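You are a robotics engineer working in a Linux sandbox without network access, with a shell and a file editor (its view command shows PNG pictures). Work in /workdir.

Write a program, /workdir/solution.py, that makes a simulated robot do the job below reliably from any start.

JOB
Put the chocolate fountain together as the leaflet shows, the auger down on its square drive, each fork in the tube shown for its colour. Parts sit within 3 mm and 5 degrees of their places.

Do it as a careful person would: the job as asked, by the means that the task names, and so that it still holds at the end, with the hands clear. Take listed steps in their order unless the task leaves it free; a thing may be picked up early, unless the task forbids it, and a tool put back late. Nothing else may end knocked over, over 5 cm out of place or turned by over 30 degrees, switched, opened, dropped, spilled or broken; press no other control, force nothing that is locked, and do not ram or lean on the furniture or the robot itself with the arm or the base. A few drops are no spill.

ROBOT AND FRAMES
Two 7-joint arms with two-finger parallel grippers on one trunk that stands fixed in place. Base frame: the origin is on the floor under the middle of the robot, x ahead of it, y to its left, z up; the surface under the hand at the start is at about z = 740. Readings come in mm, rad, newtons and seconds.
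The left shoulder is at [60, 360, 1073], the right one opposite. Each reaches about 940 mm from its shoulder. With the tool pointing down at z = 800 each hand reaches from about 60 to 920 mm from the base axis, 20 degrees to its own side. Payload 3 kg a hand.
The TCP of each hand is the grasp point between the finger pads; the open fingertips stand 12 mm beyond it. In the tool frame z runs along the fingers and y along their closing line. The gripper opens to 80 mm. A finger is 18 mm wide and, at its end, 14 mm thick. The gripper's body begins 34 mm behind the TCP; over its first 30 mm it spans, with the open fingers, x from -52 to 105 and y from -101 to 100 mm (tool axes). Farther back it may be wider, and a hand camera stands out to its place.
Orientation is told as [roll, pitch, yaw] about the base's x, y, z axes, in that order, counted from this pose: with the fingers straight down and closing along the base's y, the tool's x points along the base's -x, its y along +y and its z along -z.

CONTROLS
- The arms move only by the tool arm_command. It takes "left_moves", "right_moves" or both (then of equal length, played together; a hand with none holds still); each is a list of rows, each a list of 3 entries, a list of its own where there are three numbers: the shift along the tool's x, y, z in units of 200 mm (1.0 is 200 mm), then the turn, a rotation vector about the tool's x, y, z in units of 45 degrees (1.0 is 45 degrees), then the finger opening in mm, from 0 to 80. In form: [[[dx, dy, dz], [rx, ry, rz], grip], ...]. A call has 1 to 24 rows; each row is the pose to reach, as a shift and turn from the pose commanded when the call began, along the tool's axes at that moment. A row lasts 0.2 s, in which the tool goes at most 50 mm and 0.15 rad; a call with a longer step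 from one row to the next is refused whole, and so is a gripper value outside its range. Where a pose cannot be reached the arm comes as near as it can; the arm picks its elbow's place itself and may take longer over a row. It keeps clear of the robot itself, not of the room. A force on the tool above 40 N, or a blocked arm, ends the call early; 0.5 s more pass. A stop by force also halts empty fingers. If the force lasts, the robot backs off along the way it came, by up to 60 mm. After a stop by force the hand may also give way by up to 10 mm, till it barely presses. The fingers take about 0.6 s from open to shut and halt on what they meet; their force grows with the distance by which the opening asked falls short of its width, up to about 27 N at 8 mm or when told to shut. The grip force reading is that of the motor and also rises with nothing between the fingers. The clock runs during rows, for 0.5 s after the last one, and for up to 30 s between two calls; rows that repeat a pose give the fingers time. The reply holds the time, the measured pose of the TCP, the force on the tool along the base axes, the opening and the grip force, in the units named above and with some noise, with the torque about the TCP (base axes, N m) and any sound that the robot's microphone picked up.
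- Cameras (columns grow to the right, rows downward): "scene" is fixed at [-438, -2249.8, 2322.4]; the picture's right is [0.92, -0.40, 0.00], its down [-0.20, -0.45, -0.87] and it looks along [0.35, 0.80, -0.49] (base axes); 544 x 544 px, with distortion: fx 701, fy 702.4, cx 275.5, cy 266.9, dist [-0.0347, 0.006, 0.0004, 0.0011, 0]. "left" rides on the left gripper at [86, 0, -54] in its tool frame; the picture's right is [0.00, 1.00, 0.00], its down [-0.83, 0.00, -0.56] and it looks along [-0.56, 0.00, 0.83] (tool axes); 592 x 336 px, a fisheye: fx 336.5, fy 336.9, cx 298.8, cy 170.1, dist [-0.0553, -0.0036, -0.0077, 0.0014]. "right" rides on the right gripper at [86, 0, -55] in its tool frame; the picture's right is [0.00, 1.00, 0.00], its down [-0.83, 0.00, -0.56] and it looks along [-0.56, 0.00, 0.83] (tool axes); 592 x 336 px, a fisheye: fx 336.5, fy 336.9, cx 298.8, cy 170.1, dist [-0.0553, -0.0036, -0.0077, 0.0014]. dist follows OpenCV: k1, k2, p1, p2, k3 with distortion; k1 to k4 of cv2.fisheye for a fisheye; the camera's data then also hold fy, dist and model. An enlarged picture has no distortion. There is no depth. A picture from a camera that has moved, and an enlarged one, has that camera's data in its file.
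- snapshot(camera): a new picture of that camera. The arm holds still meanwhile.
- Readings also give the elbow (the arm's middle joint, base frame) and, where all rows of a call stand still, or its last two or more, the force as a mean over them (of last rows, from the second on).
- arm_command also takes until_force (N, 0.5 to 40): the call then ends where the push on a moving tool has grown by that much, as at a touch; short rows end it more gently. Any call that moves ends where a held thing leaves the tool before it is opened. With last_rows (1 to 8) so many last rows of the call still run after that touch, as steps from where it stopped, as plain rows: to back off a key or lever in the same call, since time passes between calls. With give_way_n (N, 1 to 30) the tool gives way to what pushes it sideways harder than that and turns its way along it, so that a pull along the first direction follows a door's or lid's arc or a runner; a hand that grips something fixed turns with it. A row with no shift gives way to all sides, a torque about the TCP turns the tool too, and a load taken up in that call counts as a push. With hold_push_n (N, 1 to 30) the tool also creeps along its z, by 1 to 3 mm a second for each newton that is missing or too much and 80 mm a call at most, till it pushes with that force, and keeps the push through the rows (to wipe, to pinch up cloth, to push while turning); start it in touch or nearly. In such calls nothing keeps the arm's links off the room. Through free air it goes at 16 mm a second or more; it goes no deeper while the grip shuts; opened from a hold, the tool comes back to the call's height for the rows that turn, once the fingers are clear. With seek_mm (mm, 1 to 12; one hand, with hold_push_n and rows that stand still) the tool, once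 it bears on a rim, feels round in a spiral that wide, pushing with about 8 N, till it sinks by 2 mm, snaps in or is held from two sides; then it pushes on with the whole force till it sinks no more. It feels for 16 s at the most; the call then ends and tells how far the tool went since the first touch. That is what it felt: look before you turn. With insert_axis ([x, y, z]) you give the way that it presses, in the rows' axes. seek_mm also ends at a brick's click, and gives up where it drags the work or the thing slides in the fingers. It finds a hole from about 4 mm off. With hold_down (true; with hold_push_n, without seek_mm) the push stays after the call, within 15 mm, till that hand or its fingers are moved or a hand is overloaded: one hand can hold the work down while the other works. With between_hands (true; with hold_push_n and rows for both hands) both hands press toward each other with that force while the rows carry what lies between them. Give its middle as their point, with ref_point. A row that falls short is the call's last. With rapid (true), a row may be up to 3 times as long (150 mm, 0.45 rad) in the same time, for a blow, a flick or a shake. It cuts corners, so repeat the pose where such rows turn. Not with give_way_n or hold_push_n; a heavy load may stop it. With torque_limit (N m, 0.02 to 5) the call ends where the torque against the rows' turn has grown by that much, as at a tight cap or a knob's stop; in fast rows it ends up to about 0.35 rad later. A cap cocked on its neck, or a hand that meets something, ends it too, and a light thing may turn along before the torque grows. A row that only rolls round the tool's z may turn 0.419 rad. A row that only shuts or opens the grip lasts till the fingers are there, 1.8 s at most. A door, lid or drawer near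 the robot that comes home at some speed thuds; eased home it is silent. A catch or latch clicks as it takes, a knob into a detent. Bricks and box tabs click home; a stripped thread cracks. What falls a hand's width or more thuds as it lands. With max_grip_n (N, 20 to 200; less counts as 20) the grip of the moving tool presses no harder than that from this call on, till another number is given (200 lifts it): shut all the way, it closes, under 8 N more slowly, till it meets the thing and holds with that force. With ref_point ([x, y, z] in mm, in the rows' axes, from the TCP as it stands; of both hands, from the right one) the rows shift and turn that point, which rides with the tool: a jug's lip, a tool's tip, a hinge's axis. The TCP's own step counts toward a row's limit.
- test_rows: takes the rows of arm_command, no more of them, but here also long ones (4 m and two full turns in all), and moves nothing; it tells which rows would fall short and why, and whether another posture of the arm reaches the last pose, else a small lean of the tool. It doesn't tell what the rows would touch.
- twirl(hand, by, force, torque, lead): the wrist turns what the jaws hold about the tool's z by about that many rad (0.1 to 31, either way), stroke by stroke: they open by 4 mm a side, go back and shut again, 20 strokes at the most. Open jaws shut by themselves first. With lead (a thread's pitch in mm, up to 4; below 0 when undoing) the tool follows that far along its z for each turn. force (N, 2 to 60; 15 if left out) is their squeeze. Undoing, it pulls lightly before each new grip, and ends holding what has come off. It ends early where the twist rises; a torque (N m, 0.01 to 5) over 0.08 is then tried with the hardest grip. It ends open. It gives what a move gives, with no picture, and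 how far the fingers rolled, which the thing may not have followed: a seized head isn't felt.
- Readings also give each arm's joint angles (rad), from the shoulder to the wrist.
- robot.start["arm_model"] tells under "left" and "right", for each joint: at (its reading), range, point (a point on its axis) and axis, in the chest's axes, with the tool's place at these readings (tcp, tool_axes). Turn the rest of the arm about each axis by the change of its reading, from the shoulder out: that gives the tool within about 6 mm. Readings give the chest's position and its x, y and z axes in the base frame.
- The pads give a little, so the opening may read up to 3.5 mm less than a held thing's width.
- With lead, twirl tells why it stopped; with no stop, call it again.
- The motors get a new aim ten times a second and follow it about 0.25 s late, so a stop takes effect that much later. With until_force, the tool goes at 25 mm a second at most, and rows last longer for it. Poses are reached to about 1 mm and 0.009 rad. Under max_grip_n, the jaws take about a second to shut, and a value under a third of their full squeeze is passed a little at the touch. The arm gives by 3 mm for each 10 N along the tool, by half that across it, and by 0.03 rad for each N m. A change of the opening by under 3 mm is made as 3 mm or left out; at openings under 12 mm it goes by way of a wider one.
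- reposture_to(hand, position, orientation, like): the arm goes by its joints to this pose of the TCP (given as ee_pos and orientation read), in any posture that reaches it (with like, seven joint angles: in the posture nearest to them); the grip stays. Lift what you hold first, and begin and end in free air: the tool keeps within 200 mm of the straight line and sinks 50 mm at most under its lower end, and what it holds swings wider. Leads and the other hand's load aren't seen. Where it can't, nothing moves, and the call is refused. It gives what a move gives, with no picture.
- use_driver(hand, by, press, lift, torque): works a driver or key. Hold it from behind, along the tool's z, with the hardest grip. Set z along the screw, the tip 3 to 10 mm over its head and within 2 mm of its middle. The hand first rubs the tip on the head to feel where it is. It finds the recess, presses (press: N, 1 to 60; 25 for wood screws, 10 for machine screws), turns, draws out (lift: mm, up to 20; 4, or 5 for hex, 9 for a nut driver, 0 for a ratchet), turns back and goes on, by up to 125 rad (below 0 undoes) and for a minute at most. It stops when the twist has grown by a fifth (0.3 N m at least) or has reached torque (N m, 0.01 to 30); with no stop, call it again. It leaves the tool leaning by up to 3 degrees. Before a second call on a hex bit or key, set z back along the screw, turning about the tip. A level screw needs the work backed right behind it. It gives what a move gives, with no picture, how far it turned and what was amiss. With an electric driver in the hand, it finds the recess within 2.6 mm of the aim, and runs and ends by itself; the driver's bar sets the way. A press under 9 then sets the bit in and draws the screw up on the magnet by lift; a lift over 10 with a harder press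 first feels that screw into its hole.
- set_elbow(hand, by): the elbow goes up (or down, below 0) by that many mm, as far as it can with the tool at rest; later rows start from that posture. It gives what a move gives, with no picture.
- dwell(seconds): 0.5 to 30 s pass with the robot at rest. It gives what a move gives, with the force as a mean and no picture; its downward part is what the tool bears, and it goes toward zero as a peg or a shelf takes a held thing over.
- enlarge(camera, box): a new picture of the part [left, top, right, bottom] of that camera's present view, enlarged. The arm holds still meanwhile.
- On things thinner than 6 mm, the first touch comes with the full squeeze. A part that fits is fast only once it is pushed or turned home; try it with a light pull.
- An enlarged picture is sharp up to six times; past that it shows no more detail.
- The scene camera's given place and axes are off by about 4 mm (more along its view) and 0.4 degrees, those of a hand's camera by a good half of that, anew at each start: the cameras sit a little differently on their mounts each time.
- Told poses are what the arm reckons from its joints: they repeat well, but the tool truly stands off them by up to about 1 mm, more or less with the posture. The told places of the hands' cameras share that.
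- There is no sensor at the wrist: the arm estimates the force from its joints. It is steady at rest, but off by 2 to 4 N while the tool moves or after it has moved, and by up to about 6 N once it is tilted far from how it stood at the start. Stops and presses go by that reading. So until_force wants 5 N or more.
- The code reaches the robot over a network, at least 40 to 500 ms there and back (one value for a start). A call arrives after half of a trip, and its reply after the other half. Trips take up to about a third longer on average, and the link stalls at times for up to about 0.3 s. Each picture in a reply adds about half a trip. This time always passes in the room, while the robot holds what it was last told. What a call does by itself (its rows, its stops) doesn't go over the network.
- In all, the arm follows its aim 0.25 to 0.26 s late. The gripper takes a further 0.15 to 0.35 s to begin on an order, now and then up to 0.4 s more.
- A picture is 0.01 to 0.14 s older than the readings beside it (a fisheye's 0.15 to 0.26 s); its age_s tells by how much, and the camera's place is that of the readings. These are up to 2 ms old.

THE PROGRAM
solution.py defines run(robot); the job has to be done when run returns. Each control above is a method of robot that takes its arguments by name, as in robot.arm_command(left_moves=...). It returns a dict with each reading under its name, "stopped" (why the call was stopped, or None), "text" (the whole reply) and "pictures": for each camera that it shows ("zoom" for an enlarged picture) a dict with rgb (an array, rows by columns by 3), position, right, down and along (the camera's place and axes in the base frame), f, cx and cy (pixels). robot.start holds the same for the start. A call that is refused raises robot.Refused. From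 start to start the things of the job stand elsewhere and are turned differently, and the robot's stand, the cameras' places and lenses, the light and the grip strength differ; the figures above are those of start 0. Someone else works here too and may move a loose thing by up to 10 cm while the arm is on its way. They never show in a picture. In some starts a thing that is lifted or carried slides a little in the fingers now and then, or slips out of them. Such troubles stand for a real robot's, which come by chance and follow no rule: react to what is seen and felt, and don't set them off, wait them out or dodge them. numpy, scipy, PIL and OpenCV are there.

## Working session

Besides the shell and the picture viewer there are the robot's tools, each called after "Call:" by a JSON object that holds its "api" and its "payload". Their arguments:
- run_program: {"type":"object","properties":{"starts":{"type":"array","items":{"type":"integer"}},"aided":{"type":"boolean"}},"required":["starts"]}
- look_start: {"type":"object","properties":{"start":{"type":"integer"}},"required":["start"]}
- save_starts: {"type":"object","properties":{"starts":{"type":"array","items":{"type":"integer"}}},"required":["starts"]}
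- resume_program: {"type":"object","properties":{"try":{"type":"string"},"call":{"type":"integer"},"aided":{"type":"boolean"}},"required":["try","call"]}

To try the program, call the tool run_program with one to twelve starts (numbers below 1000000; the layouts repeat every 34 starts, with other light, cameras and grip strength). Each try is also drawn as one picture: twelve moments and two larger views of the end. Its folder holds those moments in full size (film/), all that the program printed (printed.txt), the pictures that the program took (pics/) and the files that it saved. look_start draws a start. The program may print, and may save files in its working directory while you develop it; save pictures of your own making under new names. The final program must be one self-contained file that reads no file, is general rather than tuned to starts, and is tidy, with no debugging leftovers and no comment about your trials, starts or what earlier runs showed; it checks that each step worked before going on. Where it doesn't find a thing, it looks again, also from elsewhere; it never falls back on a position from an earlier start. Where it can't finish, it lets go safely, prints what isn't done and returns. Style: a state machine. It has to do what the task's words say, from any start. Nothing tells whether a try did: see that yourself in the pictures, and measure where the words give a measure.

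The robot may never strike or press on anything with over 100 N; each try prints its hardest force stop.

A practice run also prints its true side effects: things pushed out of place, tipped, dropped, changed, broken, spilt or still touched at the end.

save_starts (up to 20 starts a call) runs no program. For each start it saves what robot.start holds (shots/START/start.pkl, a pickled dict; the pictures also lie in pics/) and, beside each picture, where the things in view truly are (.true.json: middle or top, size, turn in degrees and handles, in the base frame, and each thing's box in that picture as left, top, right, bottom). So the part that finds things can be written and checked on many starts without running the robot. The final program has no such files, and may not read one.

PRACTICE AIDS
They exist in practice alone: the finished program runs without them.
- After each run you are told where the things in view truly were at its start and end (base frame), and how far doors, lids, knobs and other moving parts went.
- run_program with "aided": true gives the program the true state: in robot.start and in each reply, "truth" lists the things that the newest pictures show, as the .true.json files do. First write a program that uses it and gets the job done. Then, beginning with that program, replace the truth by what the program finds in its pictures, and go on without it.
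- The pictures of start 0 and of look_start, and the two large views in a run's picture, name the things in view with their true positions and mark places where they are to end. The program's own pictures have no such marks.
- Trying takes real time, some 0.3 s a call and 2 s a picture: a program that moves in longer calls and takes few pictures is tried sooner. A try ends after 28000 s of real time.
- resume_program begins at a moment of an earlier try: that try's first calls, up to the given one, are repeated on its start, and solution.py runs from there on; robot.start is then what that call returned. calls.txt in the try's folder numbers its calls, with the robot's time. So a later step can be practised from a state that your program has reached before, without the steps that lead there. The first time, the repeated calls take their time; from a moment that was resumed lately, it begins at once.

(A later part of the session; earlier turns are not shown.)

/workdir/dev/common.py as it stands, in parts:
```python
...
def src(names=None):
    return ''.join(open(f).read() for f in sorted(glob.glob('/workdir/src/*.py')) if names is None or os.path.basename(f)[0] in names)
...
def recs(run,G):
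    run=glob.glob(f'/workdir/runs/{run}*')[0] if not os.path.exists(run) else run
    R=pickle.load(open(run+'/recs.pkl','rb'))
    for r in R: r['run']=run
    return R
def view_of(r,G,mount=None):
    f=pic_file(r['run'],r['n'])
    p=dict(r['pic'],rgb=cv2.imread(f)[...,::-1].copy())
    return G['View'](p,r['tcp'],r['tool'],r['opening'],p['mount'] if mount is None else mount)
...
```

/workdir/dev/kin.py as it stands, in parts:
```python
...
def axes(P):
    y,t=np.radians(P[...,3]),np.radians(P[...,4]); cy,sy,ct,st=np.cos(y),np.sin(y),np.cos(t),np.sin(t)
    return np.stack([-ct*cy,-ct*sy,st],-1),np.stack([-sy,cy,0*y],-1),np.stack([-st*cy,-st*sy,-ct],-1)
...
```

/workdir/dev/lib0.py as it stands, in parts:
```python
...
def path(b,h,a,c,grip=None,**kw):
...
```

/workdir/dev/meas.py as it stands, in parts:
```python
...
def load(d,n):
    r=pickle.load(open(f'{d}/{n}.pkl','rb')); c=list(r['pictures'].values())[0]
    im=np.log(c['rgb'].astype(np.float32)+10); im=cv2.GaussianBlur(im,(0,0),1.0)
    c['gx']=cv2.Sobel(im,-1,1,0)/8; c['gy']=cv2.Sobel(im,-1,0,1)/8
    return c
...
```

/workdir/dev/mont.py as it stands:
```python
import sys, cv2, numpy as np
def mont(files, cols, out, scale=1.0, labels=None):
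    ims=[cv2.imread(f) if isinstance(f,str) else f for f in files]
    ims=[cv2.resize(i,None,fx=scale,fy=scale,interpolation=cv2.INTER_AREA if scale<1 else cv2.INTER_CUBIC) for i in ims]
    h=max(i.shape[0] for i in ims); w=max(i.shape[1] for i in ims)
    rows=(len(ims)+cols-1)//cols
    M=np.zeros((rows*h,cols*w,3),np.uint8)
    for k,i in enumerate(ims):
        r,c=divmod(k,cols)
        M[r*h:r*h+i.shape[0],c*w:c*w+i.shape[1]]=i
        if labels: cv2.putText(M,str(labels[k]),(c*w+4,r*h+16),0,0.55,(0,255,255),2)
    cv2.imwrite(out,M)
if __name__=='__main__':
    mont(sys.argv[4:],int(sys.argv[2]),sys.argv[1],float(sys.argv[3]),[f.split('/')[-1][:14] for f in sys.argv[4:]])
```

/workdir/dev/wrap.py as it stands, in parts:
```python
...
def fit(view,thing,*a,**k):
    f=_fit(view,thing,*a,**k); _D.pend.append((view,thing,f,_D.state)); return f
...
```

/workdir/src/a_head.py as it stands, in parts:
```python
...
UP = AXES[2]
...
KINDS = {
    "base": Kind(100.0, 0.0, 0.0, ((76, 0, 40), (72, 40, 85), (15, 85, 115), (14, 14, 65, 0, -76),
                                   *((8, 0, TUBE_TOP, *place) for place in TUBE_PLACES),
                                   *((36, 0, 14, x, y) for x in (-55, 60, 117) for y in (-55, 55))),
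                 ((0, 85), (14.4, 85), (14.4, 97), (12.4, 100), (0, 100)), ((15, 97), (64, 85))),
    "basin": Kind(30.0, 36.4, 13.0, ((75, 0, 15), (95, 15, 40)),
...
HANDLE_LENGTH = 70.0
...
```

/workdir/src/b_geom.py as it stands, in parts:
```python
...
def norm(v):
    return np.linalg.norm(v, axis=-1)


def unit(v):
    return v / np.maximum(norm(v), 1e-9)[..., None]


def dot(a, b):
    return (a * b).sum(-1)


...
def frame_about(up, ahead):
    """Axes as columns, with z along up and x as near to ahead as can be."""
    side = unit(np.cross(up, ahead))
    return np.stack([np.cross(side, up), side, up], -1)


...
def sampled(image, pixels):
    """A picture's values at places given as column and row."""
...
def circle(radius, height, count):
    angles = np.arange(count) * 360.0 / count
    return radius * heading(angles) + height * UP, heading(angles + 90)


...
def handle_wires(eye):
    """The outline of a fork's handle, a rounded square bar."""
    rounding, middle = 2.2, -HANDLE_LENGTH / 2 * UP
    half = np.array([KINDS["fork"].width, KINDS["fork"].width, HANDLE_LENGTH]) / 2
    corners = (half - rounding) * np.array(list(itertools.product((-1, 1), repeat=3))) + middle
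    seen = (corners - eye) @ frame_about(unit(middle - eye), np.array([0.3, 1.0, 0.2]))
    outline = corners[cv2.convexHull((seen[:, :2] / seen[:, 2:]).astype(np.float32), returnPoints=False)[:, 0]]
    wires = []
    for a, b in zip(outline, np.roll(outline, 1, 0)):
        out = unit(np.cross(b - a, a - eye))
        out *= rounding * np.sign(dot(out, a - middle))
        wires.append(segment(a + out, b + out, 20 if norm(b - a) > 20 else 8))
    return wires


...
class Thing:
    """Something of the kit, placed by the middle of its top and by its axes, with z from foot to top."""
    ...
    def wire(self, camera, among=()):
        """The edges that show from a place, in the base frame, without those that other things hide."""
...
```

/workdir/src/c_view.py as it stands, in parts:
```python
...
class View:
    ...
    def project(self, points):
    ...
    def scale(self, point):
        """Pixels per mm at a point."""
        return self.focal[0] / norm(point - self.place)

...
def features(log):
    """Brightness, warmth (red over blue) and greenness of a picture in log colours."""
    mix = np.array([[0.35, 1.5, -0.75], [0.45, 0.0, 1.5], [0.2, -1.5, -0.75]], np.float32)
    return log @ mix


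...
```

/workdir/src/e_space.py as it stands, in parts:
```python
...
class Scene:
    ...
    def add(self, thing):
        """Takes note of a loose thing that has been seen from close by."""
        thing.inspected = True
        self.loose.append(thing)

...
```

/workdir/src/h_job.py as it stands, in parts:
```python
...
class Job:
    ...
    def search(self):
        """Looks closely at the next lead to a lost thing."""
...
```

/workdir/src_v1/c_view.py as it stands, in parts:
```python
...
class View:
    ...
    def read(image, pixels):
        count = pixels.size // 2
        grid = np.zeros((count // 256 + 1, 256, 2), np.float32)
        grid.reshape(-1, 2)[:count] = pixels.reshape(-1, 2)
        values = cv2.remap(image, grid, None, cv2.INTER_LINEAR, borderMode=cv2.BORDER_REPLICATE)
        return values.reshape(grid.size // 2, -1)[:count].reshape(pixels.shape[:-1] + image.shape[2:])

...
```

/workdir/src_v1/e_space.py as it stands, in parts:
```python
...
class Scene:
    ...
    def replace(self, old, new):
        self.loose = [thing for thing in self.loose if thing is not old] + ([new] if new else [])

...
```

```bash
cd /workdir; ls runs | tr '\n' ' '; echo; for d in runs/0[12]*; do n=$(cat $d/log.txt $d/printed.txt 2>/dev/null | grep -c -i "slipped\|lost its"); e=$(cat $d/log.txt 2>/dev/null | grep -c EMUL); l=$(grep -c "left the tool" $d/calls.txt); echo "$d slips $n emul $e left $l"; done | awk '$3>0||$7>0'; grep -n -i "slipped\|lost its\|EMUL" runs/025_start{16,14,26,8,23,24,2}/log.txt | cut -c1-150
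```

```text
002_start1 004_start0 005_start0 006_start11 007_start11 008_start27 008_start7 009_start15 009_start19 009_start2 009_start22 009_start25 009_start30 009_start7 009_start8 010_start0 011_start0 012_start0 013_start0 014_start0 015_start0 016_start0 017_start0 018_start0 018_start10 018_start18 018_start29 019_start0 020_start0 021_start0 021_start10 022_start10 022_start18 022_start2 022_start29 023_start10 024_start14 024_start29 024_start7 024_start8 025_start14 025_start16 025_start2 025_start23 025_start24 025_start26 025_start29 025_start8 
runs/021_start0 slips 1 emul 0 left 0
runs/022_start10 slips 1 emul 0 left 0
runs/022_start29 slips 1 emul 0 left 0
runs/023_start10 slips 1 emul 0 left 0
runs/024_start14 slips 4 emul 0 left 0
runs/025_start14 slips 4 emul 4 left 0
runs/025_start16 slips 4 emul 4 left 0
runs/025_start2 slips 1 emul 1 left 0
runs/025_start23 slips 2 emul 2 left 0
runs/025_start24 slips 3 emul 3 left 0
runs/025_start26 slips 3 emul 3 left 0
runs/025_start29 slips 3 emul 3 left 0
runs/025_start8 slips 4 emul 4 left 0
runs/025_start16/log.txt:49:   EMULATED SLIP riser [639.9 -25.7 963.1] tilt 0
runs/025_start16/log.txt:50:seat: the riser has slipped out of the fingers
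runs/025_start16/log.txt:159:   EMULATED SLIP crown [ 846.3 -244.3  831.5] tilt 0
runs/025_start16/log.txt:160:seat: the crown has slipped out of the fingers
runs/025_start16/log.txt:187:   EMULATED SLIP red fork [530.3 -88.7 928.6] tilt 1
runs/025_start16/log.txt:188:plant: the red fork has slipped out of the fingers
runs/025_start16/log.txt:197:   EMULATED SLIP green fork [ 559.5 -139.7  892.6] tilt 23
runs/025_start16/log.txt:198:hand_over: the green fork has slipped out of the fingers
runs/025_start14/log.txt:24:   EMULATED SLIP small tier [822.  219.  785.8] tilt 0
runs/025_start14/log.txt:25:take: the small tier has slipped out of the fingers
runs/025_start14/log.txt:56:   EMULATED SLIP riser [624.5 131.8 901.6] tilt 0
runs/025_start14/log.txt:57:seat: the riser has slipped out of the fingers
runs/025_start14/log.txt:149:   EMULATED SLIP blue fork [ 659.1 -168.6  788.7] tilt 90
runs/025_start14/log.txt:150:take: the blue fork has slipped out of the fingers
runs/025_start14/log.txt:162:   EMULATED SLIP blue fork [508.1  45.9 956.4] tilt 1
runs/025_start14/log.txt:163:plant: the blue fork has slipped out of the fingers
runs/025_start26/log.txt:41:   EMULATED SLIP large tier [609.3 335.5 898.9] tilt 0
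runs/025_start26/log.txt:42:seat: the large tier has slipped out of the fingers
runs/025_start26/log.txt:76:   EMULATED SLIP medium tier [722.6 401.9 979.3] tilt 0
runs/025_start26/log.txt:77:seat: the medium tier has slipped out of the fingers
runs/025_start26/log.txt:117:   EMULATED SLIP small tier [ 630.2  109.2 1075.3] tilt 0
runs/025_start26/log.txt:118:seat: the small tier has slipped out of the fingers
runs/025_start8/log.txt:27:   EMULATED SLIP basin [648.5  55.3 907.1] tilt 1
runs/025_start8/log.txt:28:seat: the basin has slipped out of the fingers
runs/025_start8/log.txt:49:   EMULATED SLIP riser [522.9  -3.9 911.5] tilt 0
runs/025_start8/log.txt:50:seat: the riser has slipped out of the fingers
runs/025_start8/log.txt:107:   EMULATED SLIP small tier [ 648.6   54.2 1050.6] tilt 0
runs/025_start8/log.txt:108:seat: the small tier has slipped out of the fingers
runs/025_start8/log.txt:121:   EMULATED SLIP auger [ 677.    89.4 1163. ] tilt 1
runs/025_start8/log.txt:122:seat: the auger has slipped out of the fingers
runs/025_start23/log.txt:22:   EMULATED SLIP crown [400.5 -69.9 896.2] tilt 0
runs/025_start23/log.txt:23:put_aside: the crown has slipped out of the fingers
runs/025_start23/log.txt:39:   EMULATED SLIP basin [634.3  31.6 907.3] tilt 0
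runs/025_start23/log.txt:40:seat: the basin has slipped out of the fingers
runs/025_start24/log.txt:21:   EMULATED SLIP crown [500.5 -22.8 875.4] tilt 0
runs/025_start24/log.txt:22:put_aside: the crown has slipped out of the fingers
runs/025_start24/log.txt:34:   EMULATED SLIP basin [627.8  28.6 882.8] tilt 0
runs/025_start24/log.txt:35:seat: the basin has slipped out of the fingers
runs/025_start24/log.txt:63:   EMULATED SLIP riser [ 454.8 -296.5  857.1] tilt 0
runs/025_start24/log.txt:64:put_aside: the riser has slipped out of the fingers
runs/025_start2/log.txt:46:   EMULATED SLIP large tier [585.2 150.5 964.8] tilt 0
runs/025_start2/log.txt:47:seat: the large tier has slipped out of the fingers
```

```bash
cd /workdir; sed -n '/^\[1121/,$p' runs/025_start16/log.txt | cut -c1-210 | sed 's/  */ /g' | head -90
```

```text
[1121 t1956] take plant red fork left -1 pick[537.1 -55.8 765.3 5.7 -24.1] drop[589.8 -99.8 899. 92.3 0. ]
 fit#1127 red fork 0.62 d[0.2 1.4 1.9] up-1.1 ERR[1.7 1.2 0.5] tilt81
[1134 t1977] hand_over
 STOP 1140 stopped in row 11 (left hand): the arm was blocked (forearm on something outside); the commanded pose is now t [[567.4, 269.9, 1049.5]]
hand_over: the left arm was stopped: stopped in row 11 (left hand): the arm was blocked (forearm on something outside); the commanded pose is now the measured one
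[1140 t1991] recover
[1140 t1991] relieve
 go#1141 left [ 567.4 269.9 1079.5 -37.3 -56.1] off 2.1 swivel -35 slack 28 q[1.32, -0.65, -1.11, 2.7, 0.48, -0.14, -1.13]
[1141 t1993] hand_over
 STOP 1142 stopped in row 4 (left hand): the arm was blocked (forearm on something outside); the commanded pose is now th [[564.4, 265.2, 1072.0]]
hand_over: the left arm was stopped: stopped in row 4 (left hand): the arm was blocked (forearm on something outside); the commanded pose is now the measured one
[1142 t1996] recover
[1142 t1996] relieve
 go#1143 left [ 564.4 265.2 1102. -40.2 -58.1] off 1.3 swivel -37 slack 36 q[1.26, -0.69, -1.05, 2.69, 0.45, -0.08, -1.13]
[1143 t1997] put_aside
 go#1144 left [ 478.6 104.6 1033.3 -140.1 -36.4] off 1.0 swivel -41 slack 71 q[2.06, -0.65, -1.56, 2.15, -0.04, 1.21, -1.85]
 fit#1150 red fork 0.64 d[-11.7 18.7 -4. ] up120.8 2nd 0.55 ERR[-11.6 19.9 -11.9] tilt92
 down#1156 high -5.8 foot-off [0.9 0.4] yaw -240 F[1.0, 0.3, 0.7]
[1158 t2026] take plant red fork left 22 pick[ 391.8 -58.7 753. -240. 0. ] drop[589.8 -99.8 899. 92.3 0. ]
 fit#1161 red fork 0.69 d[ 8. -10.5 -0.2] up120.2 2nd 0.48 ERR[-3.9 8.8 0.3] tilt90
[1168 t2039] hand_over
 fit#1179 red fork 0.68 d[ 1. 2.8 -15.6] up[0.3 0.7] 2nd 0.67 ERR[ 1.5 2.1 -5.4] tilt0
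[1187 t2074] plant
 go#1189 left [ 400. 400. 1150. 0. 0.] off 1.3 swivel 26 slack 89 q[-0.74, -0.8, 0.48, 2.49, 0.34, 1.4, -0.46]
 fit#1194 red fork 0.80 d[ 0.3 -4.8 -4.3] up[ 0.3 -7.3] 2nd 0.80 ERR[-0.1 6.7 -8.9] tilt0
 fit#1197 tube 0.65 d[-1.2 1.7 -0. ] up[0. 0.] ERR[ 1.3 0.8 -0. ] tilt0
 down#1202 high -8.7 foot-off [ 1.7 -1.9] yaw 92 F[2.6, -4.0, 3.1]
 fit#1204 red fork 0.82 d[0.1 0.5 0.4] up[-0.6 2.2] 2nd 0.74 ERR[-0.3 5.1 -9.3] tilt10
 fit#1207 red fork 0.81 d[-0.4 1.2 3.1] up[-0.2 4.8] 2nd 0.80 ERR[ 0.2 3.8 -5.7] tilt10
 down#1212 high 68.4 foot-off [1.3 0.1] yaw 92 F[1.0, 0.4, 0.4]
 down#1215 high -5.5 foot-off [ 3.6 -0.9] yaw 92 F[2.3, -1.8, 1.0]
 fit#1217 red fork 0.86 d[0. 1.1 0.1] up[-1.2 4.4] 2nd 0.71 ERR[ 0.1 3.9 -6.3] tilt9
[1217 t2121] check_seated
 fit#1221 red fork 0.85 d[ 2.9 -8.4 -3.3] up[0. 0.] ERR[-0.5 1.5 -3.3] tilt1
check_seated: the red fork is not seen in its place
[1221 t2126] recover
[1223 t2129] resurvey
 leads [[590, -100, 832], [638, -46, 746], [606, -65, 746], [707, 28, 860], [609, 85, 860], [609, -28, 860]]
[1250 t2167] search
 locate#1254 red fork lead[589.8 -99.8 832. ] -> 0.71 [ 590.5 -108.1 831.4] tilt 1 ERR[-1.5 -0.1 -0.6] tilt1 cpu 5
[1258 t2188] take plant red fork right 24 pick[ 591.5 -108.2 898.4 26.4 0.8] drop[589.8 -99.8 899. 92.3 0. ]
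 fit#1262 red fork 0.79 d[-0.9 0.5 -0. ] up[-1. 0.1] ERR[-0. 0.2 -0.7] tilt1
[1269 t2211] plant
 fit#1272 red fork 0.66 d[ -1.3 16.7 -16.5] up[-1.5 -0.2] 2nd 0.61 ERR[ 0.1 13.1 -17.4] tilt1
 fit#1275 tube 0.75 d[-1.1 1.9 -0. ] up[0. 0.] ERR[ 1.4 1. -0. ] tilt0
 down#1280 high -10.4 foot-off [-0.4 -0.1] yaw 92 F[0.6, -0.4, 0.8]
 fit#1282 red fork 0.72 d[ 0.8 1.6 -10.3] up[-0.3 -3.3] 2nd 0.70 ERR[ -0.6 19.1 -27.7] tilt1
 fit#1285 red fork 0.65 d[ 0.2 0.6 -0. ] up[ 0.2 -4.5] 2nd 0.64 ERR[ -1.5 20.4 -27.4] tilt1
 down#1291 high -10.1 foot-off [-0.8 -0.8] yaw 92 F[1.9, 1.0, 1.1]
 fit#1293 red fork 0.71 d[-0.4 -1.1 -0.2] up[-0.1 0. ] 2nd 0.70 ERR[ -0.9 17.5 -29.4] tilt6
plant: the red fork does not go into its place
[1293 t2245] recover
[1293 t2245] relieve
[1294 t2248] plant
 fit#1297 red fork 0.61 d[ 0.2 -4.4 -4.3] up[ 0.2 -5.8] 2nd 0.61 ERR[ -1. 19.6 -34.1] tilt6
 fit#1300 tube 0.65 d[-1.3 1.8 -0. ] up[0. 0.] ERR[ 1.2 1. -0. ] tilt0
 down#1305 high -10.1 foot-off [-0.6 -0.2] yaw 92 F[1.6, 0.7, 0.9]
 fit#1307 red fork 0.68 d[-0.1 -4.6 -8. ] up[-0.9 -7.5] 2nd 0.66 ERR[-38.3 3.9 -17.5] tilt0
 fit#1310 red fork 0.60 d[ 0.3 -0.7 1.4] up[ 0.5 -7.4] 2nd 0.59 ERR[ -1.6 21.1 -36.5] tilt6
 down#1316 high -9.8 foot-off [1.4 0.6] yaw 92 F[-0.5, 0.1, 0.9]
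 fit#1318 red fork 0.66 d[ 0.3 -1.3 -0.8] up[-0.6 2.1] 2nd 0.60 ERR[-36.4 -4.7 -10.5] tilt0
plant: the red fork does not go into its place
[1318 t2280] recover
[1318 t2280] relieve
[1319 t2283] put_aside
 fit#1326 red fork 0.59 d[ 2.8 0.7 -2.5] up[31.4 0. ] 2nd 0.58 ERR[ -6.5 1.2 -44.2] tilt46
 down#1332 high -10.0 foot-off [ 0.3 -1.1] yaw 0 F[1.5, 1.5, 0.3]
[1334 t2305] resurvey
 leads [[456, -495, 760], [416, -490, 746], [707, 28, 860], [609, 85, 860], [609, -28, 860]]
[1359 t2339] search
 locate#1365 red fork lead[ 455.7 -494.8 760. ] -> 0.70 [ 380.6 -487.4 744.5] tilt 89 ERR[-0.4 0.6 -1.5] tilt90 cpu 5
[1371 t2368] take plant red fork right 14 pick[ 402.2 -491.4 754.4 -10.4 10. ] drop[589.8 -99.8 899. 52.3 0. ]
 fit#1379 red fork 0.71 d[ 2.9 -0.6 -0.2] up-10.4 2nd 0.47 ERR[ 2.4 -0. 0.3] tilt90
[1386 t2398] hand_over
 fit#1399 red fork 0.74 d[ 1.8 -2.3 -7.3] up[ 0. -0.9] 2nd 0.74 ERR[ 1.7 -1.3 -4.1] tilt0
[1407 t2434] plant
 fit#1415 red fork 0.86 d[0.5 0.7 2.9] up[0.3 0.1] 2nd 0.85 ERR[ 2.2 3.2 -1.1] tilt1
 fit#1418 tube 0.80 d[-0.6 3.4 0. ] up[0. 0.] ERR[1.9 2.5 0. ] tilt0
 down#1421 high -1.3 foot-off [0.1 1.2] yaw 52 F[2.0, 2.3, 0.5]
[1421 t2462] check_seated
 fit#1425 red fork 0.87 d[-1.1 -0.8 0.1] up[0. 0.] ERR[1.1 1.8 0.1] tilt0
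[1425 t2466] finish
 go#1428 left [ 400. 400. 1150. 0. 0.] off 1.5 swivel -22 slack 89 q[0.43, -0.77, -0.42, 2.49, -0.3, 1.39, 0.18]
the fountain is assembled
```

```bash
cd /workdir; cat dev/common.py dev/ov.py dev/ed.py; python dev/ov.py 025_start29 3 0.8 623 641 763 778 795 893
```

```text
import sys,pickle,glob,time,os; sys.path.insert(0,'/workdir/dev')
from mont import mont
import numpy as np,cv2
def src(names=None):
    return ''.join(open(f).read() for f in sorted(glob.glob('/workdir/src/*.py')) if names is None or os.path.basename(f)[0] in names)
NAMES={'fountain base':'base','fountain basin':'basin','riser tube':'riser','large tier':'large','medium tier':'medium','small tier':'small','fountain crown':'crown','auger':'auger','narrow pot':'pot','dipping fork':'fork','fork rest':'rest','leaflet':'leaflet'}
def truth(T):
    out={}
    for t in T:
        k=NAMES.get(t['name'])
        if k is None: continue
        c=np.array(t['centre'],float)
        if k=='base': c[:2]-=32*np.array([np.cos(np.radians(t['yaw'])),np.sin(np.radians(t['yaw']))])
        out.setdefault(k,[]).append(np.r_[c,t['yaw']])
    return out
def overlay(view,wire,origin,axes,flip=True,im=None,col=(0,0,255)):
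    im=np.ascontiguousarray(view.rgb[...,::-1]).copy() if im is None else im
    for p in view.project(origin+wire[0]@axes.T):
        if np.abs(p).max()<5000: cv2.circle(im,(int(p[0]*8),int(p[1]*8)),9,col,-1,cv2.LINE_AA,3)
    return np.ascontiguousarray(im[::-1,::-1]) if flip else im
def load_view(View,f,opening=80):
    r=pickle.load(open(f,'rb')); c=list(r['pictures'].values())[0]
    A=np.array([c[k] for k in('right','down','along')]).T
    M=np.array([[0,1,0],[-0.827,0,-0.5623],[-0.5623,0,0.827]]).T
    R=A@M.T; tcp=np.array(c['position'])-R@[86,0,-54.5]
    return View(c,tcp,R,opening,np.zeros(6))
def recs(run,G):
    run=glob.glob(f'/workdir/runs/{run}*')[0] if not os.path.exists(run) else run
    R=pickle.load(open(run+'/recs.pkl','rb'))
    for r in R: r['run']=run
    return R
def view_of(r,G,mount=None):
    f=pic_file(r['run'],r['n'])
    p=dict(r['pic'],rgb=cv2.imread(f)[...,::-1].copy())
    return G['View'](p,r['tcp'],r['tool'],r['opening'],p['mount'] if mount is None else mount)
def draw(v,th,col=(0,0,255),im=None):
    im=np.ascontiguousarray(v.rgb[...,::-1]).copy() if im is None else im
    for p in v.project(th.wire(v.place)[0]):
        if np.abs(p).max()<5000: cv2.circle(im,(int(p[0]*8),int(p[1]*8)),8,col,-1,cv2.LINE_AA,3)
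    return im
_PM={}
def pic_file(run,n):
    if run not in _PM:
        ns=[int(l.split()[0]) for l in open(run+'/calls.txt') if 'enlarge' in l or 'snapshot' in l]
        fs=sorted((f for f in glob.glob(run+'/pics/*.png') if not os.path.basename(f).startswith('000')),key=lambda f:int(os.path.basename(f).split('_')[0]))
        _PM[run]=dict(zip(ns,fs))
    return _PM[run][n]
from common import *
exec(src('abc'))
R=recs(sys.argv[1],globals()); ims=[]; ns=list(map(int,sys.argv[4:]))
for n in ns:
    Q=[r for r in R if r['n']==n]
    if not Q: ims.append(np.ascontiguousarray(cv2.imread(pic_file(R[0]['run'],n))[::-1,::-1])); continue
    v=view_of(Q[0],globals()); im=None
    for r in Q: im=draw(v,Thing(*r['found']),im=im)
    ims.append(np.ascontiguousarray(im[::-1,::-1]))
mont(ims,int(sys.argv[2]),'v/a.png',float(sys.argv[3]),ns)
def sub(name,*pairs):
    import glob
    p=glob.glob(f'/workdir/src/{name}*.py')[0] if len(name)==1 else name; s=open(p).read()
    for a,b in zip(pairs[::2],pairs[1::2]):
        assert s.count(a)==1,(p,s.count(a),a[:80])
        s=s.replace(a,b)
    open(p,'w').write(s)
def block(name,start,end,new):
    import glob
    p=glob.glob(f'/workdir/src/{name}*.py')[0]; s=open(p).read()
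    assert s.count(start)==1,(start,s.count(start)); a=s.index(start); b=s.index(end,a+1) if end else len(s)
    open(p,'w').write(s[:a]+new+s[b:])Traceback (most recent call last):
  File "/workdir/dev/ov.py", line 3, in <module>
    R=recs(sys.argv[1],globals()); ims=[]; ns=list(map(int,sys.argv[4:]))
  File "/workdir/dev/common.py", line 29, in recs
    R=pickle.load(open(run+'/recs.pkl','rb'))
                  ~~~~^^^^^^^^^^^^^^^^^^^^^^
FileNotFoundError: [Errno 2] No such file or directory: '/workdir/runs/025_start29/recs.pkl'
```

View /workdir/v/a.png

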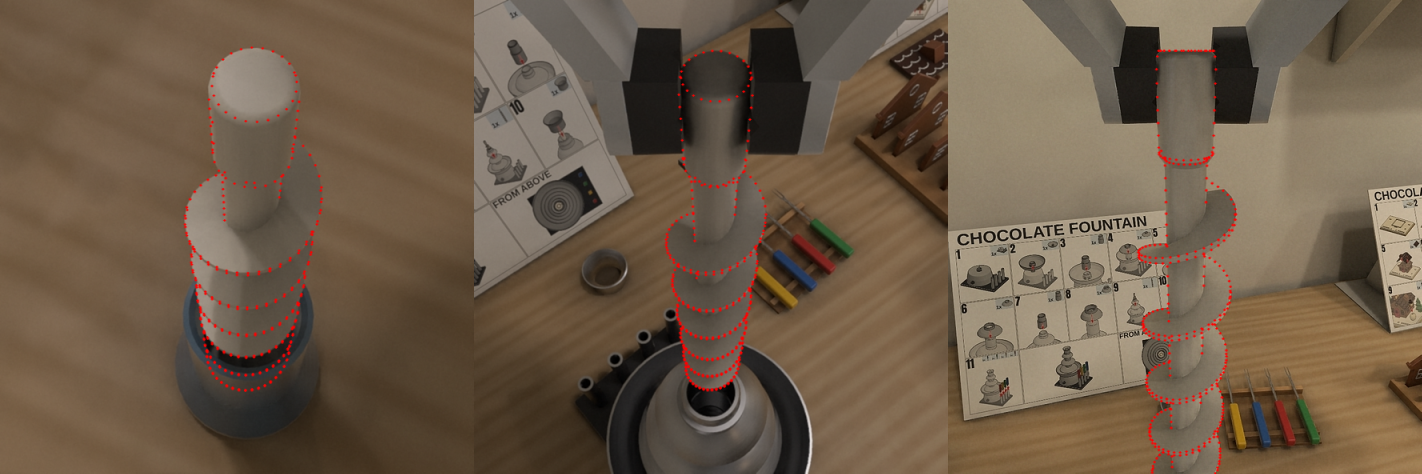

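```bash
cd /workdir; python dev/ov.py 025_start16 4 0.62 999 1018 1161 1179 1194 1204 1272 1399; python - <<'E'
import pickle
R=pickle.load(open('/workdir/runs/025_start16/recs.pkl','rb'))
r=[r for r in R if r['n']==1179][0]
print([t for t in r['pic']['truth'] if 'fork' in t['name']][:2])
E
```

```text
[{'name': 'dipping fork', 'centre': [516.0, 174.0, 915.0], 'size': [13.0, 13.0, 144.0], 'yaw': -120.0, 'tilt': 0, 'foot_top_z': [843.0, 987.0]}, {'name': 'dipping fork', 'centre': [627.0, -97.0, 832.0], 'size': [13.0, 13.0, 144.0], 'yaw': -38.0, 'tilt': 0, 'foot_top_z': [760.0, 904.0]}]
```

View /workdir/v/a.png

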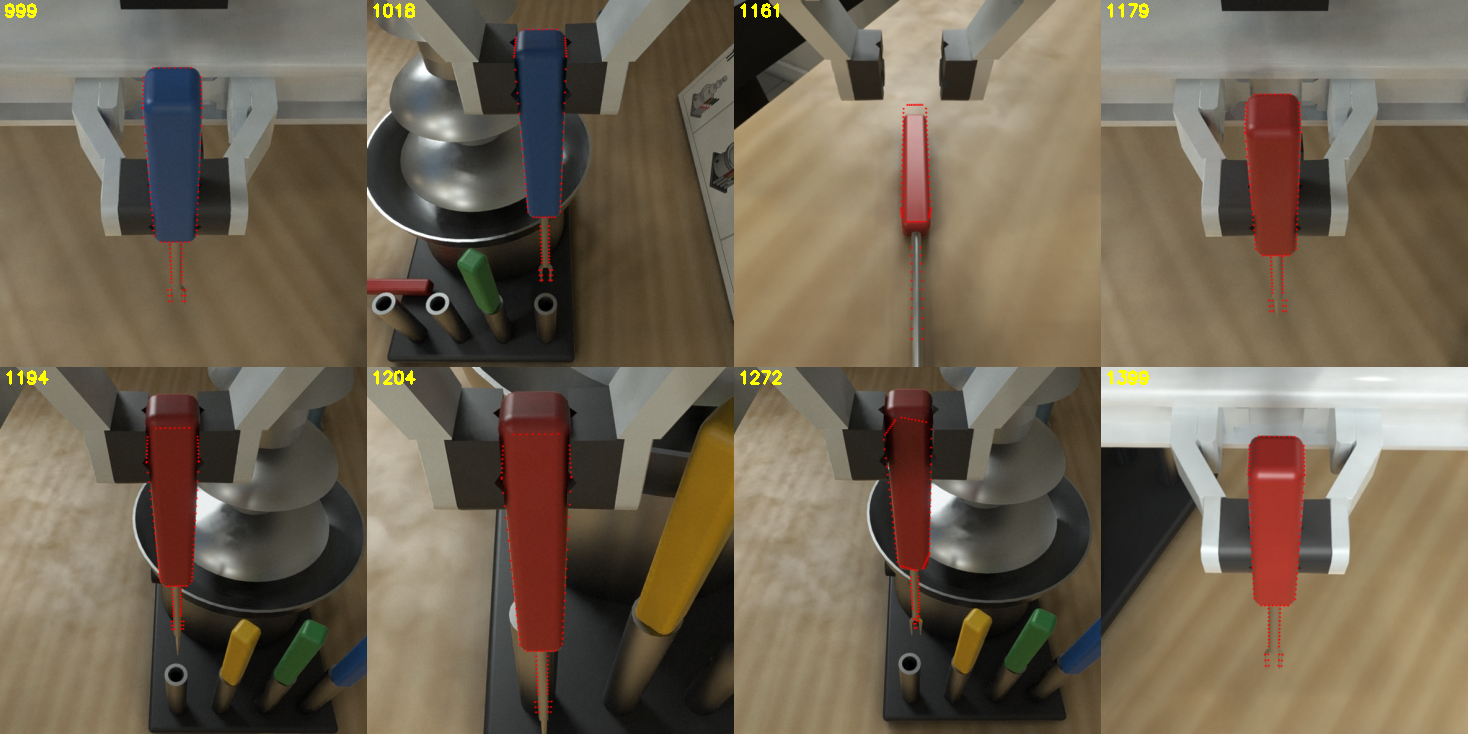

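```bash
cd /workdir; cat > dev/w1.py <<'E'
from common import *
exec(src('abc'))
np.set_printoptions(suppress=True,precision=1,linewidth=200)
C=[]
for run in sorted(glob.glob('runs/02[2-5]*')):
    if not os.path.exists(run+'/recs.pkl'): continue
    for r in recs(run,globals()):
        if r['found'][0]=='fork' and r['state'] in('hand_over','plant','check_seated'):
            th=Thing(*r['found']); T=[t for t in r['pic']['truth'] if t['name']=='dipping fork']
            if not T: continue
            t=min(T,key=lambda t:norm(th.middle-t['centre']))
            if t['tilt']==0 and norm(th.middle-t['centre'])<12:
                C.append((r,Thing('fork',np.array(t['centre'])+72*UP,frame_about(UP,th.axes[:,0]))))
print(len(C)); pickle.dump([(r,(t.kind,t.top,t.axes)) for r,t in C],open('/tmp/forks.pkl','wb'))
# measure the handle's sides, ends and the stem along the normals
for st in('hand_over','plant'):
    rows=[]
    for r,t in [c for c in C if c[0]['state']==st][::2]:
        v=view_of(r,globals()); sc=v.scale(t.top-35*UP); f=features(v.log)
        side=unit(np.cross(UP,v.place-t.top)); row=[]
        for z,half in((-8,6.6),(-25,6.6),(-40,6.6),(-62,6.6),(-95,2),(-112,2)):
            e=[]
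            for s in(-1,1):
                o=np.linspace(max(half-2.5,0.2),half+2.5,81); P=t.top+(z+np.arange(-2,2.1,1))[:,None,None]*UP+s*o[:,None]*side
                g=norm(np.gradient(sampled(f,v.project(P)).mean(0),axis=0)); e.append(o[g.argmax()])
            row.append(sum(e))
        rows.append(row+[norm(v.place-t.top+35*UP)])
    rows=np.array(rows); print(st,len(rows),np.round(np.median(rows,0),2).tolist(),np.round(np.percentile(rows,[25,75],axis=0),2).tolist())
E
python dev/w1.py
```

```text
43
hand_over 8 [13.11, 13.67, 13.89, 13.23, 3.38, 3.44, 166.49] [[13.01, 13.47, 13.79, 13.01, 2.71, 2.64, 163.38], [13.15, 13.78, 13.97, 13.32, 3.72, 3.91, 166.96]]
plant 7 [13.08, 13.2, 13.58, 13.58, 3.46, 4.06, 116.65] [[13.08, 13.01, 13.26, 13.2, 3.33, 3.68, 114.38], [13.2, 13.54, 13.73, 13.82, 4.11, 4.16, 117.84]]
```

```bash
cd /workdir; cat > dev/w2.py <<'E'
from common import *
exec(src('abc'))
C=pickle.load(open('/tmp/forks.pkl','rb')); ims=[]; ns=[]
for st in('hand_over','plant'):
  for r,t in [c for c in C if c[0]['state']==st][1::4][:3]:
    v=view_of(r,globals()); t=Thing(*t); side=unit(np.cross(UP,v.place-t.top))
    f=fit(v,t,[2.5*side,1.2*np.cross(side,unit(v.place-t.top))],[10*UP,1.5*np.cross(side,UP)])
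    print(r['run'][-12:],r['n'],round(f.score,2),(f.thing.top-t.top).round(1))
    k=2; im=cv2.resize(np.ascontiguousarray(v.rgb[...,::-1]),None,fx=k,fy=k,interpolation=cv2.INTER_CUBIC)
    P=v.project(f.thing.wire(v.place)[0])
    for p in P: cv2.circle(im,(int((p[0]*k+.5)*8),int((p[1]*k+.5)*8)),9,(0,255,255),-1,cv2.LINE_AA,3)
    c=int(P[:,0].mean()*k); ims.append(np.ascontiguousarray(im[:,max(c-130,0):c+130][::-1,::-1])); ns.append(r['n'])
H=max(i.shape[0] for i in ims); cv2.imwrite('v/a.png',np.hstack([np.pad(i,((0,H-i.shape[0]),(0,0),(0,0))) for i in ims]))
E
python dev/w2.py
```

```text
/022_start10 593 0.7 [ 0.4  0.8 -0.5]
s/024_start7 639 0.67 [ 0.4 -0.9  0.8]
/025_start14 1044 0.75 [ 0.2  0.4 -0.2]
/022_start10 661 0.78 [0.3 0.6 0.4]
s/024_start7 600 0.83 [0.6 0.1 1. ]
/025_start16 930 0.7 [0.7 0.2 0.8]
```

View /workdir/v/a.png

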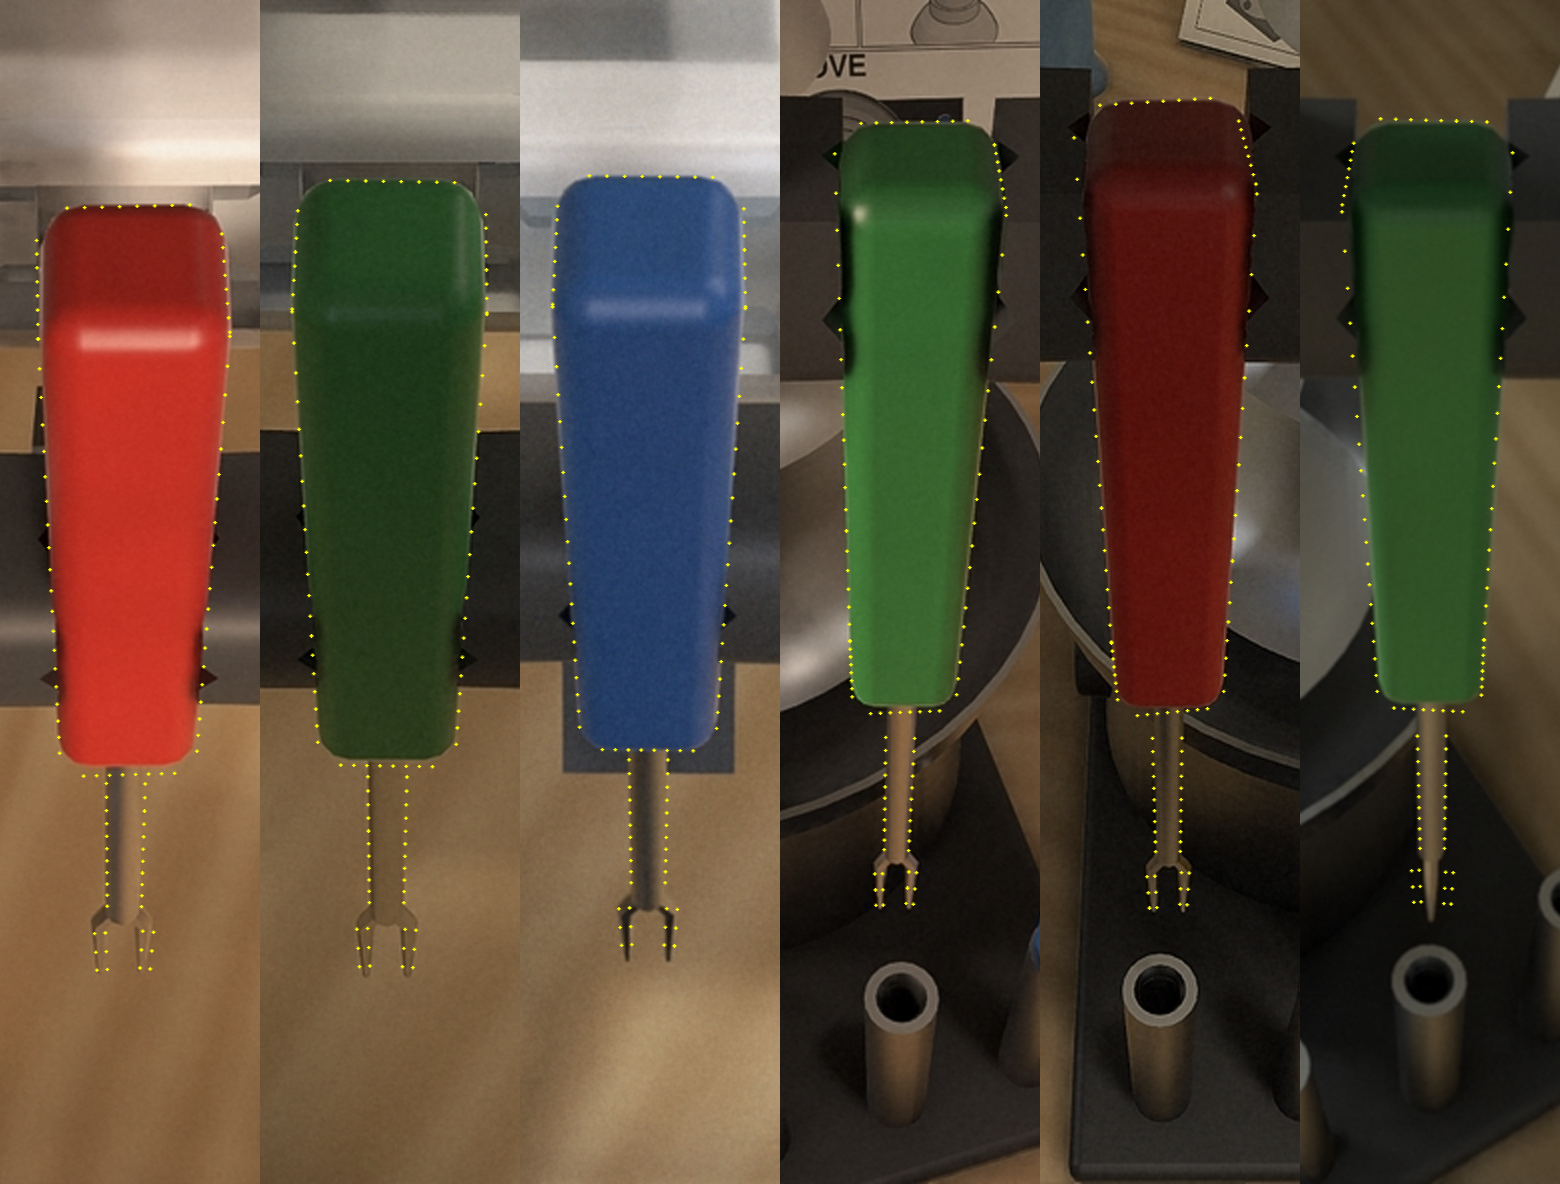

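```bash
cd /workdir; cat > dev/w3.py <<'E'
from common import *
S=src('abc').replace('rounding, middle = 2.2, -HANDLE_LENGTH / 2 * UP','rounding, middle = PP[1], -HANDLE_LENGTH / 2 * UP').replace('half = np.array([KINDS["fork"].width, KINDS["fork"].width, HANDLE_LENGTH]) / 2','half = np.array([PP[0],PP[0],PP[2]]) / 2')
exec(S)
np.set_printoptions(suppress=True,precision=2,linewidth=200)
C=[c for c in pickle.load(open('/tmp/forks.pkl','rb')) if c[0]['state']!='check_seated']
seen=set(); V=[]
for r,t in C:
    if (r['run'],r['n']) in seen: continue
    seen.add((r['run'],r['n'])); V.append((view_of(r,globals()),Thing(*t)))
print(len(V)); V=V[:16]
for PP,rs in [((13,2.2,70),2),((12.7,2.2,70),1.8),((13,3.2,70),1.8),((12.7,3,70),1.8),((12.5,2.6,70),1.8),((12.5,2.6,69.3),1.8),((12.3,2.6,69.3),1.8)]:
    KINDS['fork']=KINDS['fork']._replace(section=((rs,23),(rs,61))); E=[];Sc=[];S0=[]
    for v,t in V:
        los=unit(t.top-35*UP-v.place); side=unit(np.cross(UP,los))
        f0=fit(v,t,[2.5*side,1.2*np.cross(side,los)],[10*UP,1.5*np.cross(side,UP)],t.top-35*UP)
        f=fit(v,f0.thing,[1*side,2*np.cross(side,los),8*los],[3*UP,1*np.cross(side,UP),1*side],t.top-35*UP); E.append(dot(f.thing.top-t.top,los)); Sc.append(f.score); S0.append(f0.score)
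    print(PP,rs,'score@true %.3f free %.3f'%(np.mean(S0),np.mean(Sc)),'depth',np.percentile(E,[10,50,90]))
E
time python dev/w3.py
```

```text
28
(13, 2.2, 70) 2 score@true 0.766 free 0.788 depth [0.88 2.64 3.43]
(12.7, 2.2, 70) 1.8 score@true 0.794 free 0.797 depth [-0.3   0.71  1.79]
(13, 3.2, 70) 1.8 score@true 0.805 free 0.813 depth [-0.19  0.83  1.5 ]
(12.7, 3, 70) 1.8 score@true 0.803 free 0.813 depth [-1.3  -0.65  0.52]
(12.5, 2.6, 70) 1.8 score@true 0.805 free 0.805 depth [-1.95 -0.89  0.24]
(12.5, 2.6, 69.3) 1.8 score@true 0.791 free 0.809 depth [-2.64 -1.74 -0.32]
(12.3, 2.6, 69.3) 1.8 score@true 0.771 free 0.804 depth [-4.12 -2.65 -0.69]
real	0m17.503s
user	0m17.081s
sys	0m1.309s
```

```bash
cd /workdir; python - <<'E'
import glob,re
for d in sorted(glob.glob('runs/02[1-5]*')):
    state='';take=''
    try: L=open(d+'/log.txt').read().split('\n')[:600]
    except: continue
    for l in L:
        if l.startswith('['): state=l.split()[2]; t=l.split()[1]
        if 'fit#' in l and state in('seat','put_aside','turn_auger','plant','hand_over') and 'tube' not in l:
            dd=[float(x) for x in re.search(r' d\[(.*?)\]',l).group(1).split()]; m=re.search(r'ERR\[(.*?)\]',l)
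            if not m: continue
            e=[float(x) for x in m.group(1).split()]; tr=[a-b for a,b in zip(dd,e)]
            if max(map(abs,tr))>4 and 'fork' not in l or (' tilt0' not in l and ' tilt1' not in l and 'fork' not in l): print(d[5:],state,re.sub(' +',' ',l)[:120])
        if 'slipped' in l and '025' not in d: print(d[5:],state,l[:80])
E
grep -h "swivel" runs/02[45]*/log.txt | grep left | awk '{for(i=1;i<=NF;i++) if($i=="swivel") print $(i+1)}' | sort -n | awk '{a[NR]=$1} END{for(i=1;i<=NR;i+=int(NR/20)) printf "%s ",a[i]; print NR}'; grep -B6 -A3 "STOP 248" runs/025_start24/log.txt | cut -c1-200; grep mounts runs/025_start{16,24}/log.txt | sed 's/.*left /left /' | cut -c1-200
```

```text
021_start0 seat seat: the riser has slipped out of the fingers
022_start10 seat  fit#123 basin 0.65 d[ 0.7 0. -6.7] up[0.2 0.1] 2nd 0.51 ERR[ 1.3 -2.1 -0.4] tilt0
022_start10 seat seat: the large tier has slipped out of the fingers
022_start29 seat  fit#94 basin 0.55 d[-1.3 1.2 -4.6] up[-1.9 -0.1] ERR[-0.4 -0.1 2.9] tilt0
022_start29 seat  fit#104 basin 0.64 d[ 0.7 -0.5 -4.8] up[-0. 0.2] ERR[ 0.4 -0.4 1. ] tilt1
022_start29 recover recover: the riser has slipped out of the fingers
023_start10 recover recover: the basin has slipped out of the fingers
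024_start14 seat seat: the riser has slipped out of the fingers
024_start14 take take: the riser has slipped out of the fingers
024_start14 put_aside  fit#301 riser 0.67 d[ 0.6 -0.8 0.4] up-60.6 2nd 0.67 ERR[ 0.8 0.5 -0. ] tilt90
024_start14 put_aside  fit#338 riser 0.66 d[ 0.7 -0.4 0.4] up89.4 2nd 0.66 ERR[ 1.1 -0.6 0.5] tilt90
024_start14 put_aside  fit#373 riser 0.65 d[-0. -0.1 -0.2] up89.4 2nd 0.65 ERR[ 0.8 -1.1 0.7] tilt90
024_start14 put_aside  fit#407 riser 0.66 d[-0. 0.1 0.3] up89.5 2nd 0.66 ERR[ 1.7 -0.7 0.5] tilt90
024_start14 resurvey resurvey: the riser has slipped out of the fingers
024_start14 seat  fit#509 medium tier 0.60 d[-1.4 1.7 -4.6] up[-0.4 -0.2] 2nd 0.60 ERR[-0.7 0.8 1.4] tilt0
024_start14 put_aside  fit#671 auger 0.54 d[-0.3 0.6 4.6] up29.9 2nd 0.54 ERR[0.5 1.5 1.6] tilt65 dyaw3.5
024_start14 hand_over  fit#801 auger 0.40 d[-5.2 7.8 5.5] up[-1.2 1.4] 2nd 0.39 ERR[-0.4 1.6 1.3] tilt2 dyaw3.0
024_start14 put_aside put_aside: the auger has slipped out of the fingers
024_start29 put_aside  fit#407 auger 0.44 d[ 0.1 -0.6 0.1] up[16.1 28.6] 2nd 0.44 ERR[ 0. -0.5 0.1] tilt35 dyaw-6.2
024_start8 put_aside  fit#420 auger 0.52 d[0.3 1. 0.7] up[33. 0.2] 2nd 0.51 ERR[0.7 1.3 0.4] tilt35 dyaw-0.6
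024_start8 hand_over  fit#639 auger 0.30 d[-26.7 -50. -10.8] up[ -9.4 -15.7] 2nd 0.14 ERR[-29.6 -9.3 -3.2] tilt15 dyaw2.5
024_start8 hand_over  fit#684 auger 0.31 d[-24.5 -46.2 -23.7] up[ -9.4 -15.7] 2nd 0.13 ERR[-25.6 -5.1 -16.4] tilt14 dyaw2.7
024_start8 put_aside  fit#725 auger 0.10 d[ -4.9 -5.1 -57.3] up60.4 2nd 0.06 ERR[ 15.7 -13.6 -31.9] tilt91 dyaw-65.0
025_start23 put_aside  fit#149 crown 0.58 d[-0.5 0. -0.5] up0.0 2nd 0.56 ERR[-0.1 -0. 0.3] tilt79
025_start24 put_aside  fit#454 riser 0.59 d[-0.8 0.2 0.2] up30.3 2nd 0.58 ERR[-0.3 0.5 -0.2] tilt90
-41 -37 -37 -35 -27 -27 -25 -23 -22 -21 -21 -21 -20 -20 25 25 26 26 27 27 40 41 166 23
    locate#210 basin lead[596.  -67.2 765. ] -> 0.33 [597.6 -44.9 827.9] tilt 135 ERR[-30.4 -73.9 -17.1] tilt0 cpu 5
[216 t375] search
    locate#224 basin lead[627.8  28.6 765. ] -> 0.33 [623.5  31.  847.4] tilt 122 ERR[-4.5  2.   2.4] tilt0 cpu 6
[230 t408] search
    locate#237 basin lead[592. 439. 860.] -> 0.20 [544.2 424.9 915.5] tilt 128 ERR[-83.8 395.9  70.5] tilt0 cpu 6
[242 t437] search
   STOP 248 stopped in row 7 (left hand): the force on the tool passed its limit at 40 N (the readings are from after the  [[531.0, 504.7, 1053.2]]
search: the left arm was stopped: stopped in row 7 (left hand): the force on the tool passed its limit at 40 N (the readings are from after the stop); the commanded pose is now the measured one
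[248 t457] recover
[250 t460] resurvey
left 588.0 edge 278.0 far 1069.9999999999925
left 668.0 edge 282.0 far 1082.7999999999918
```

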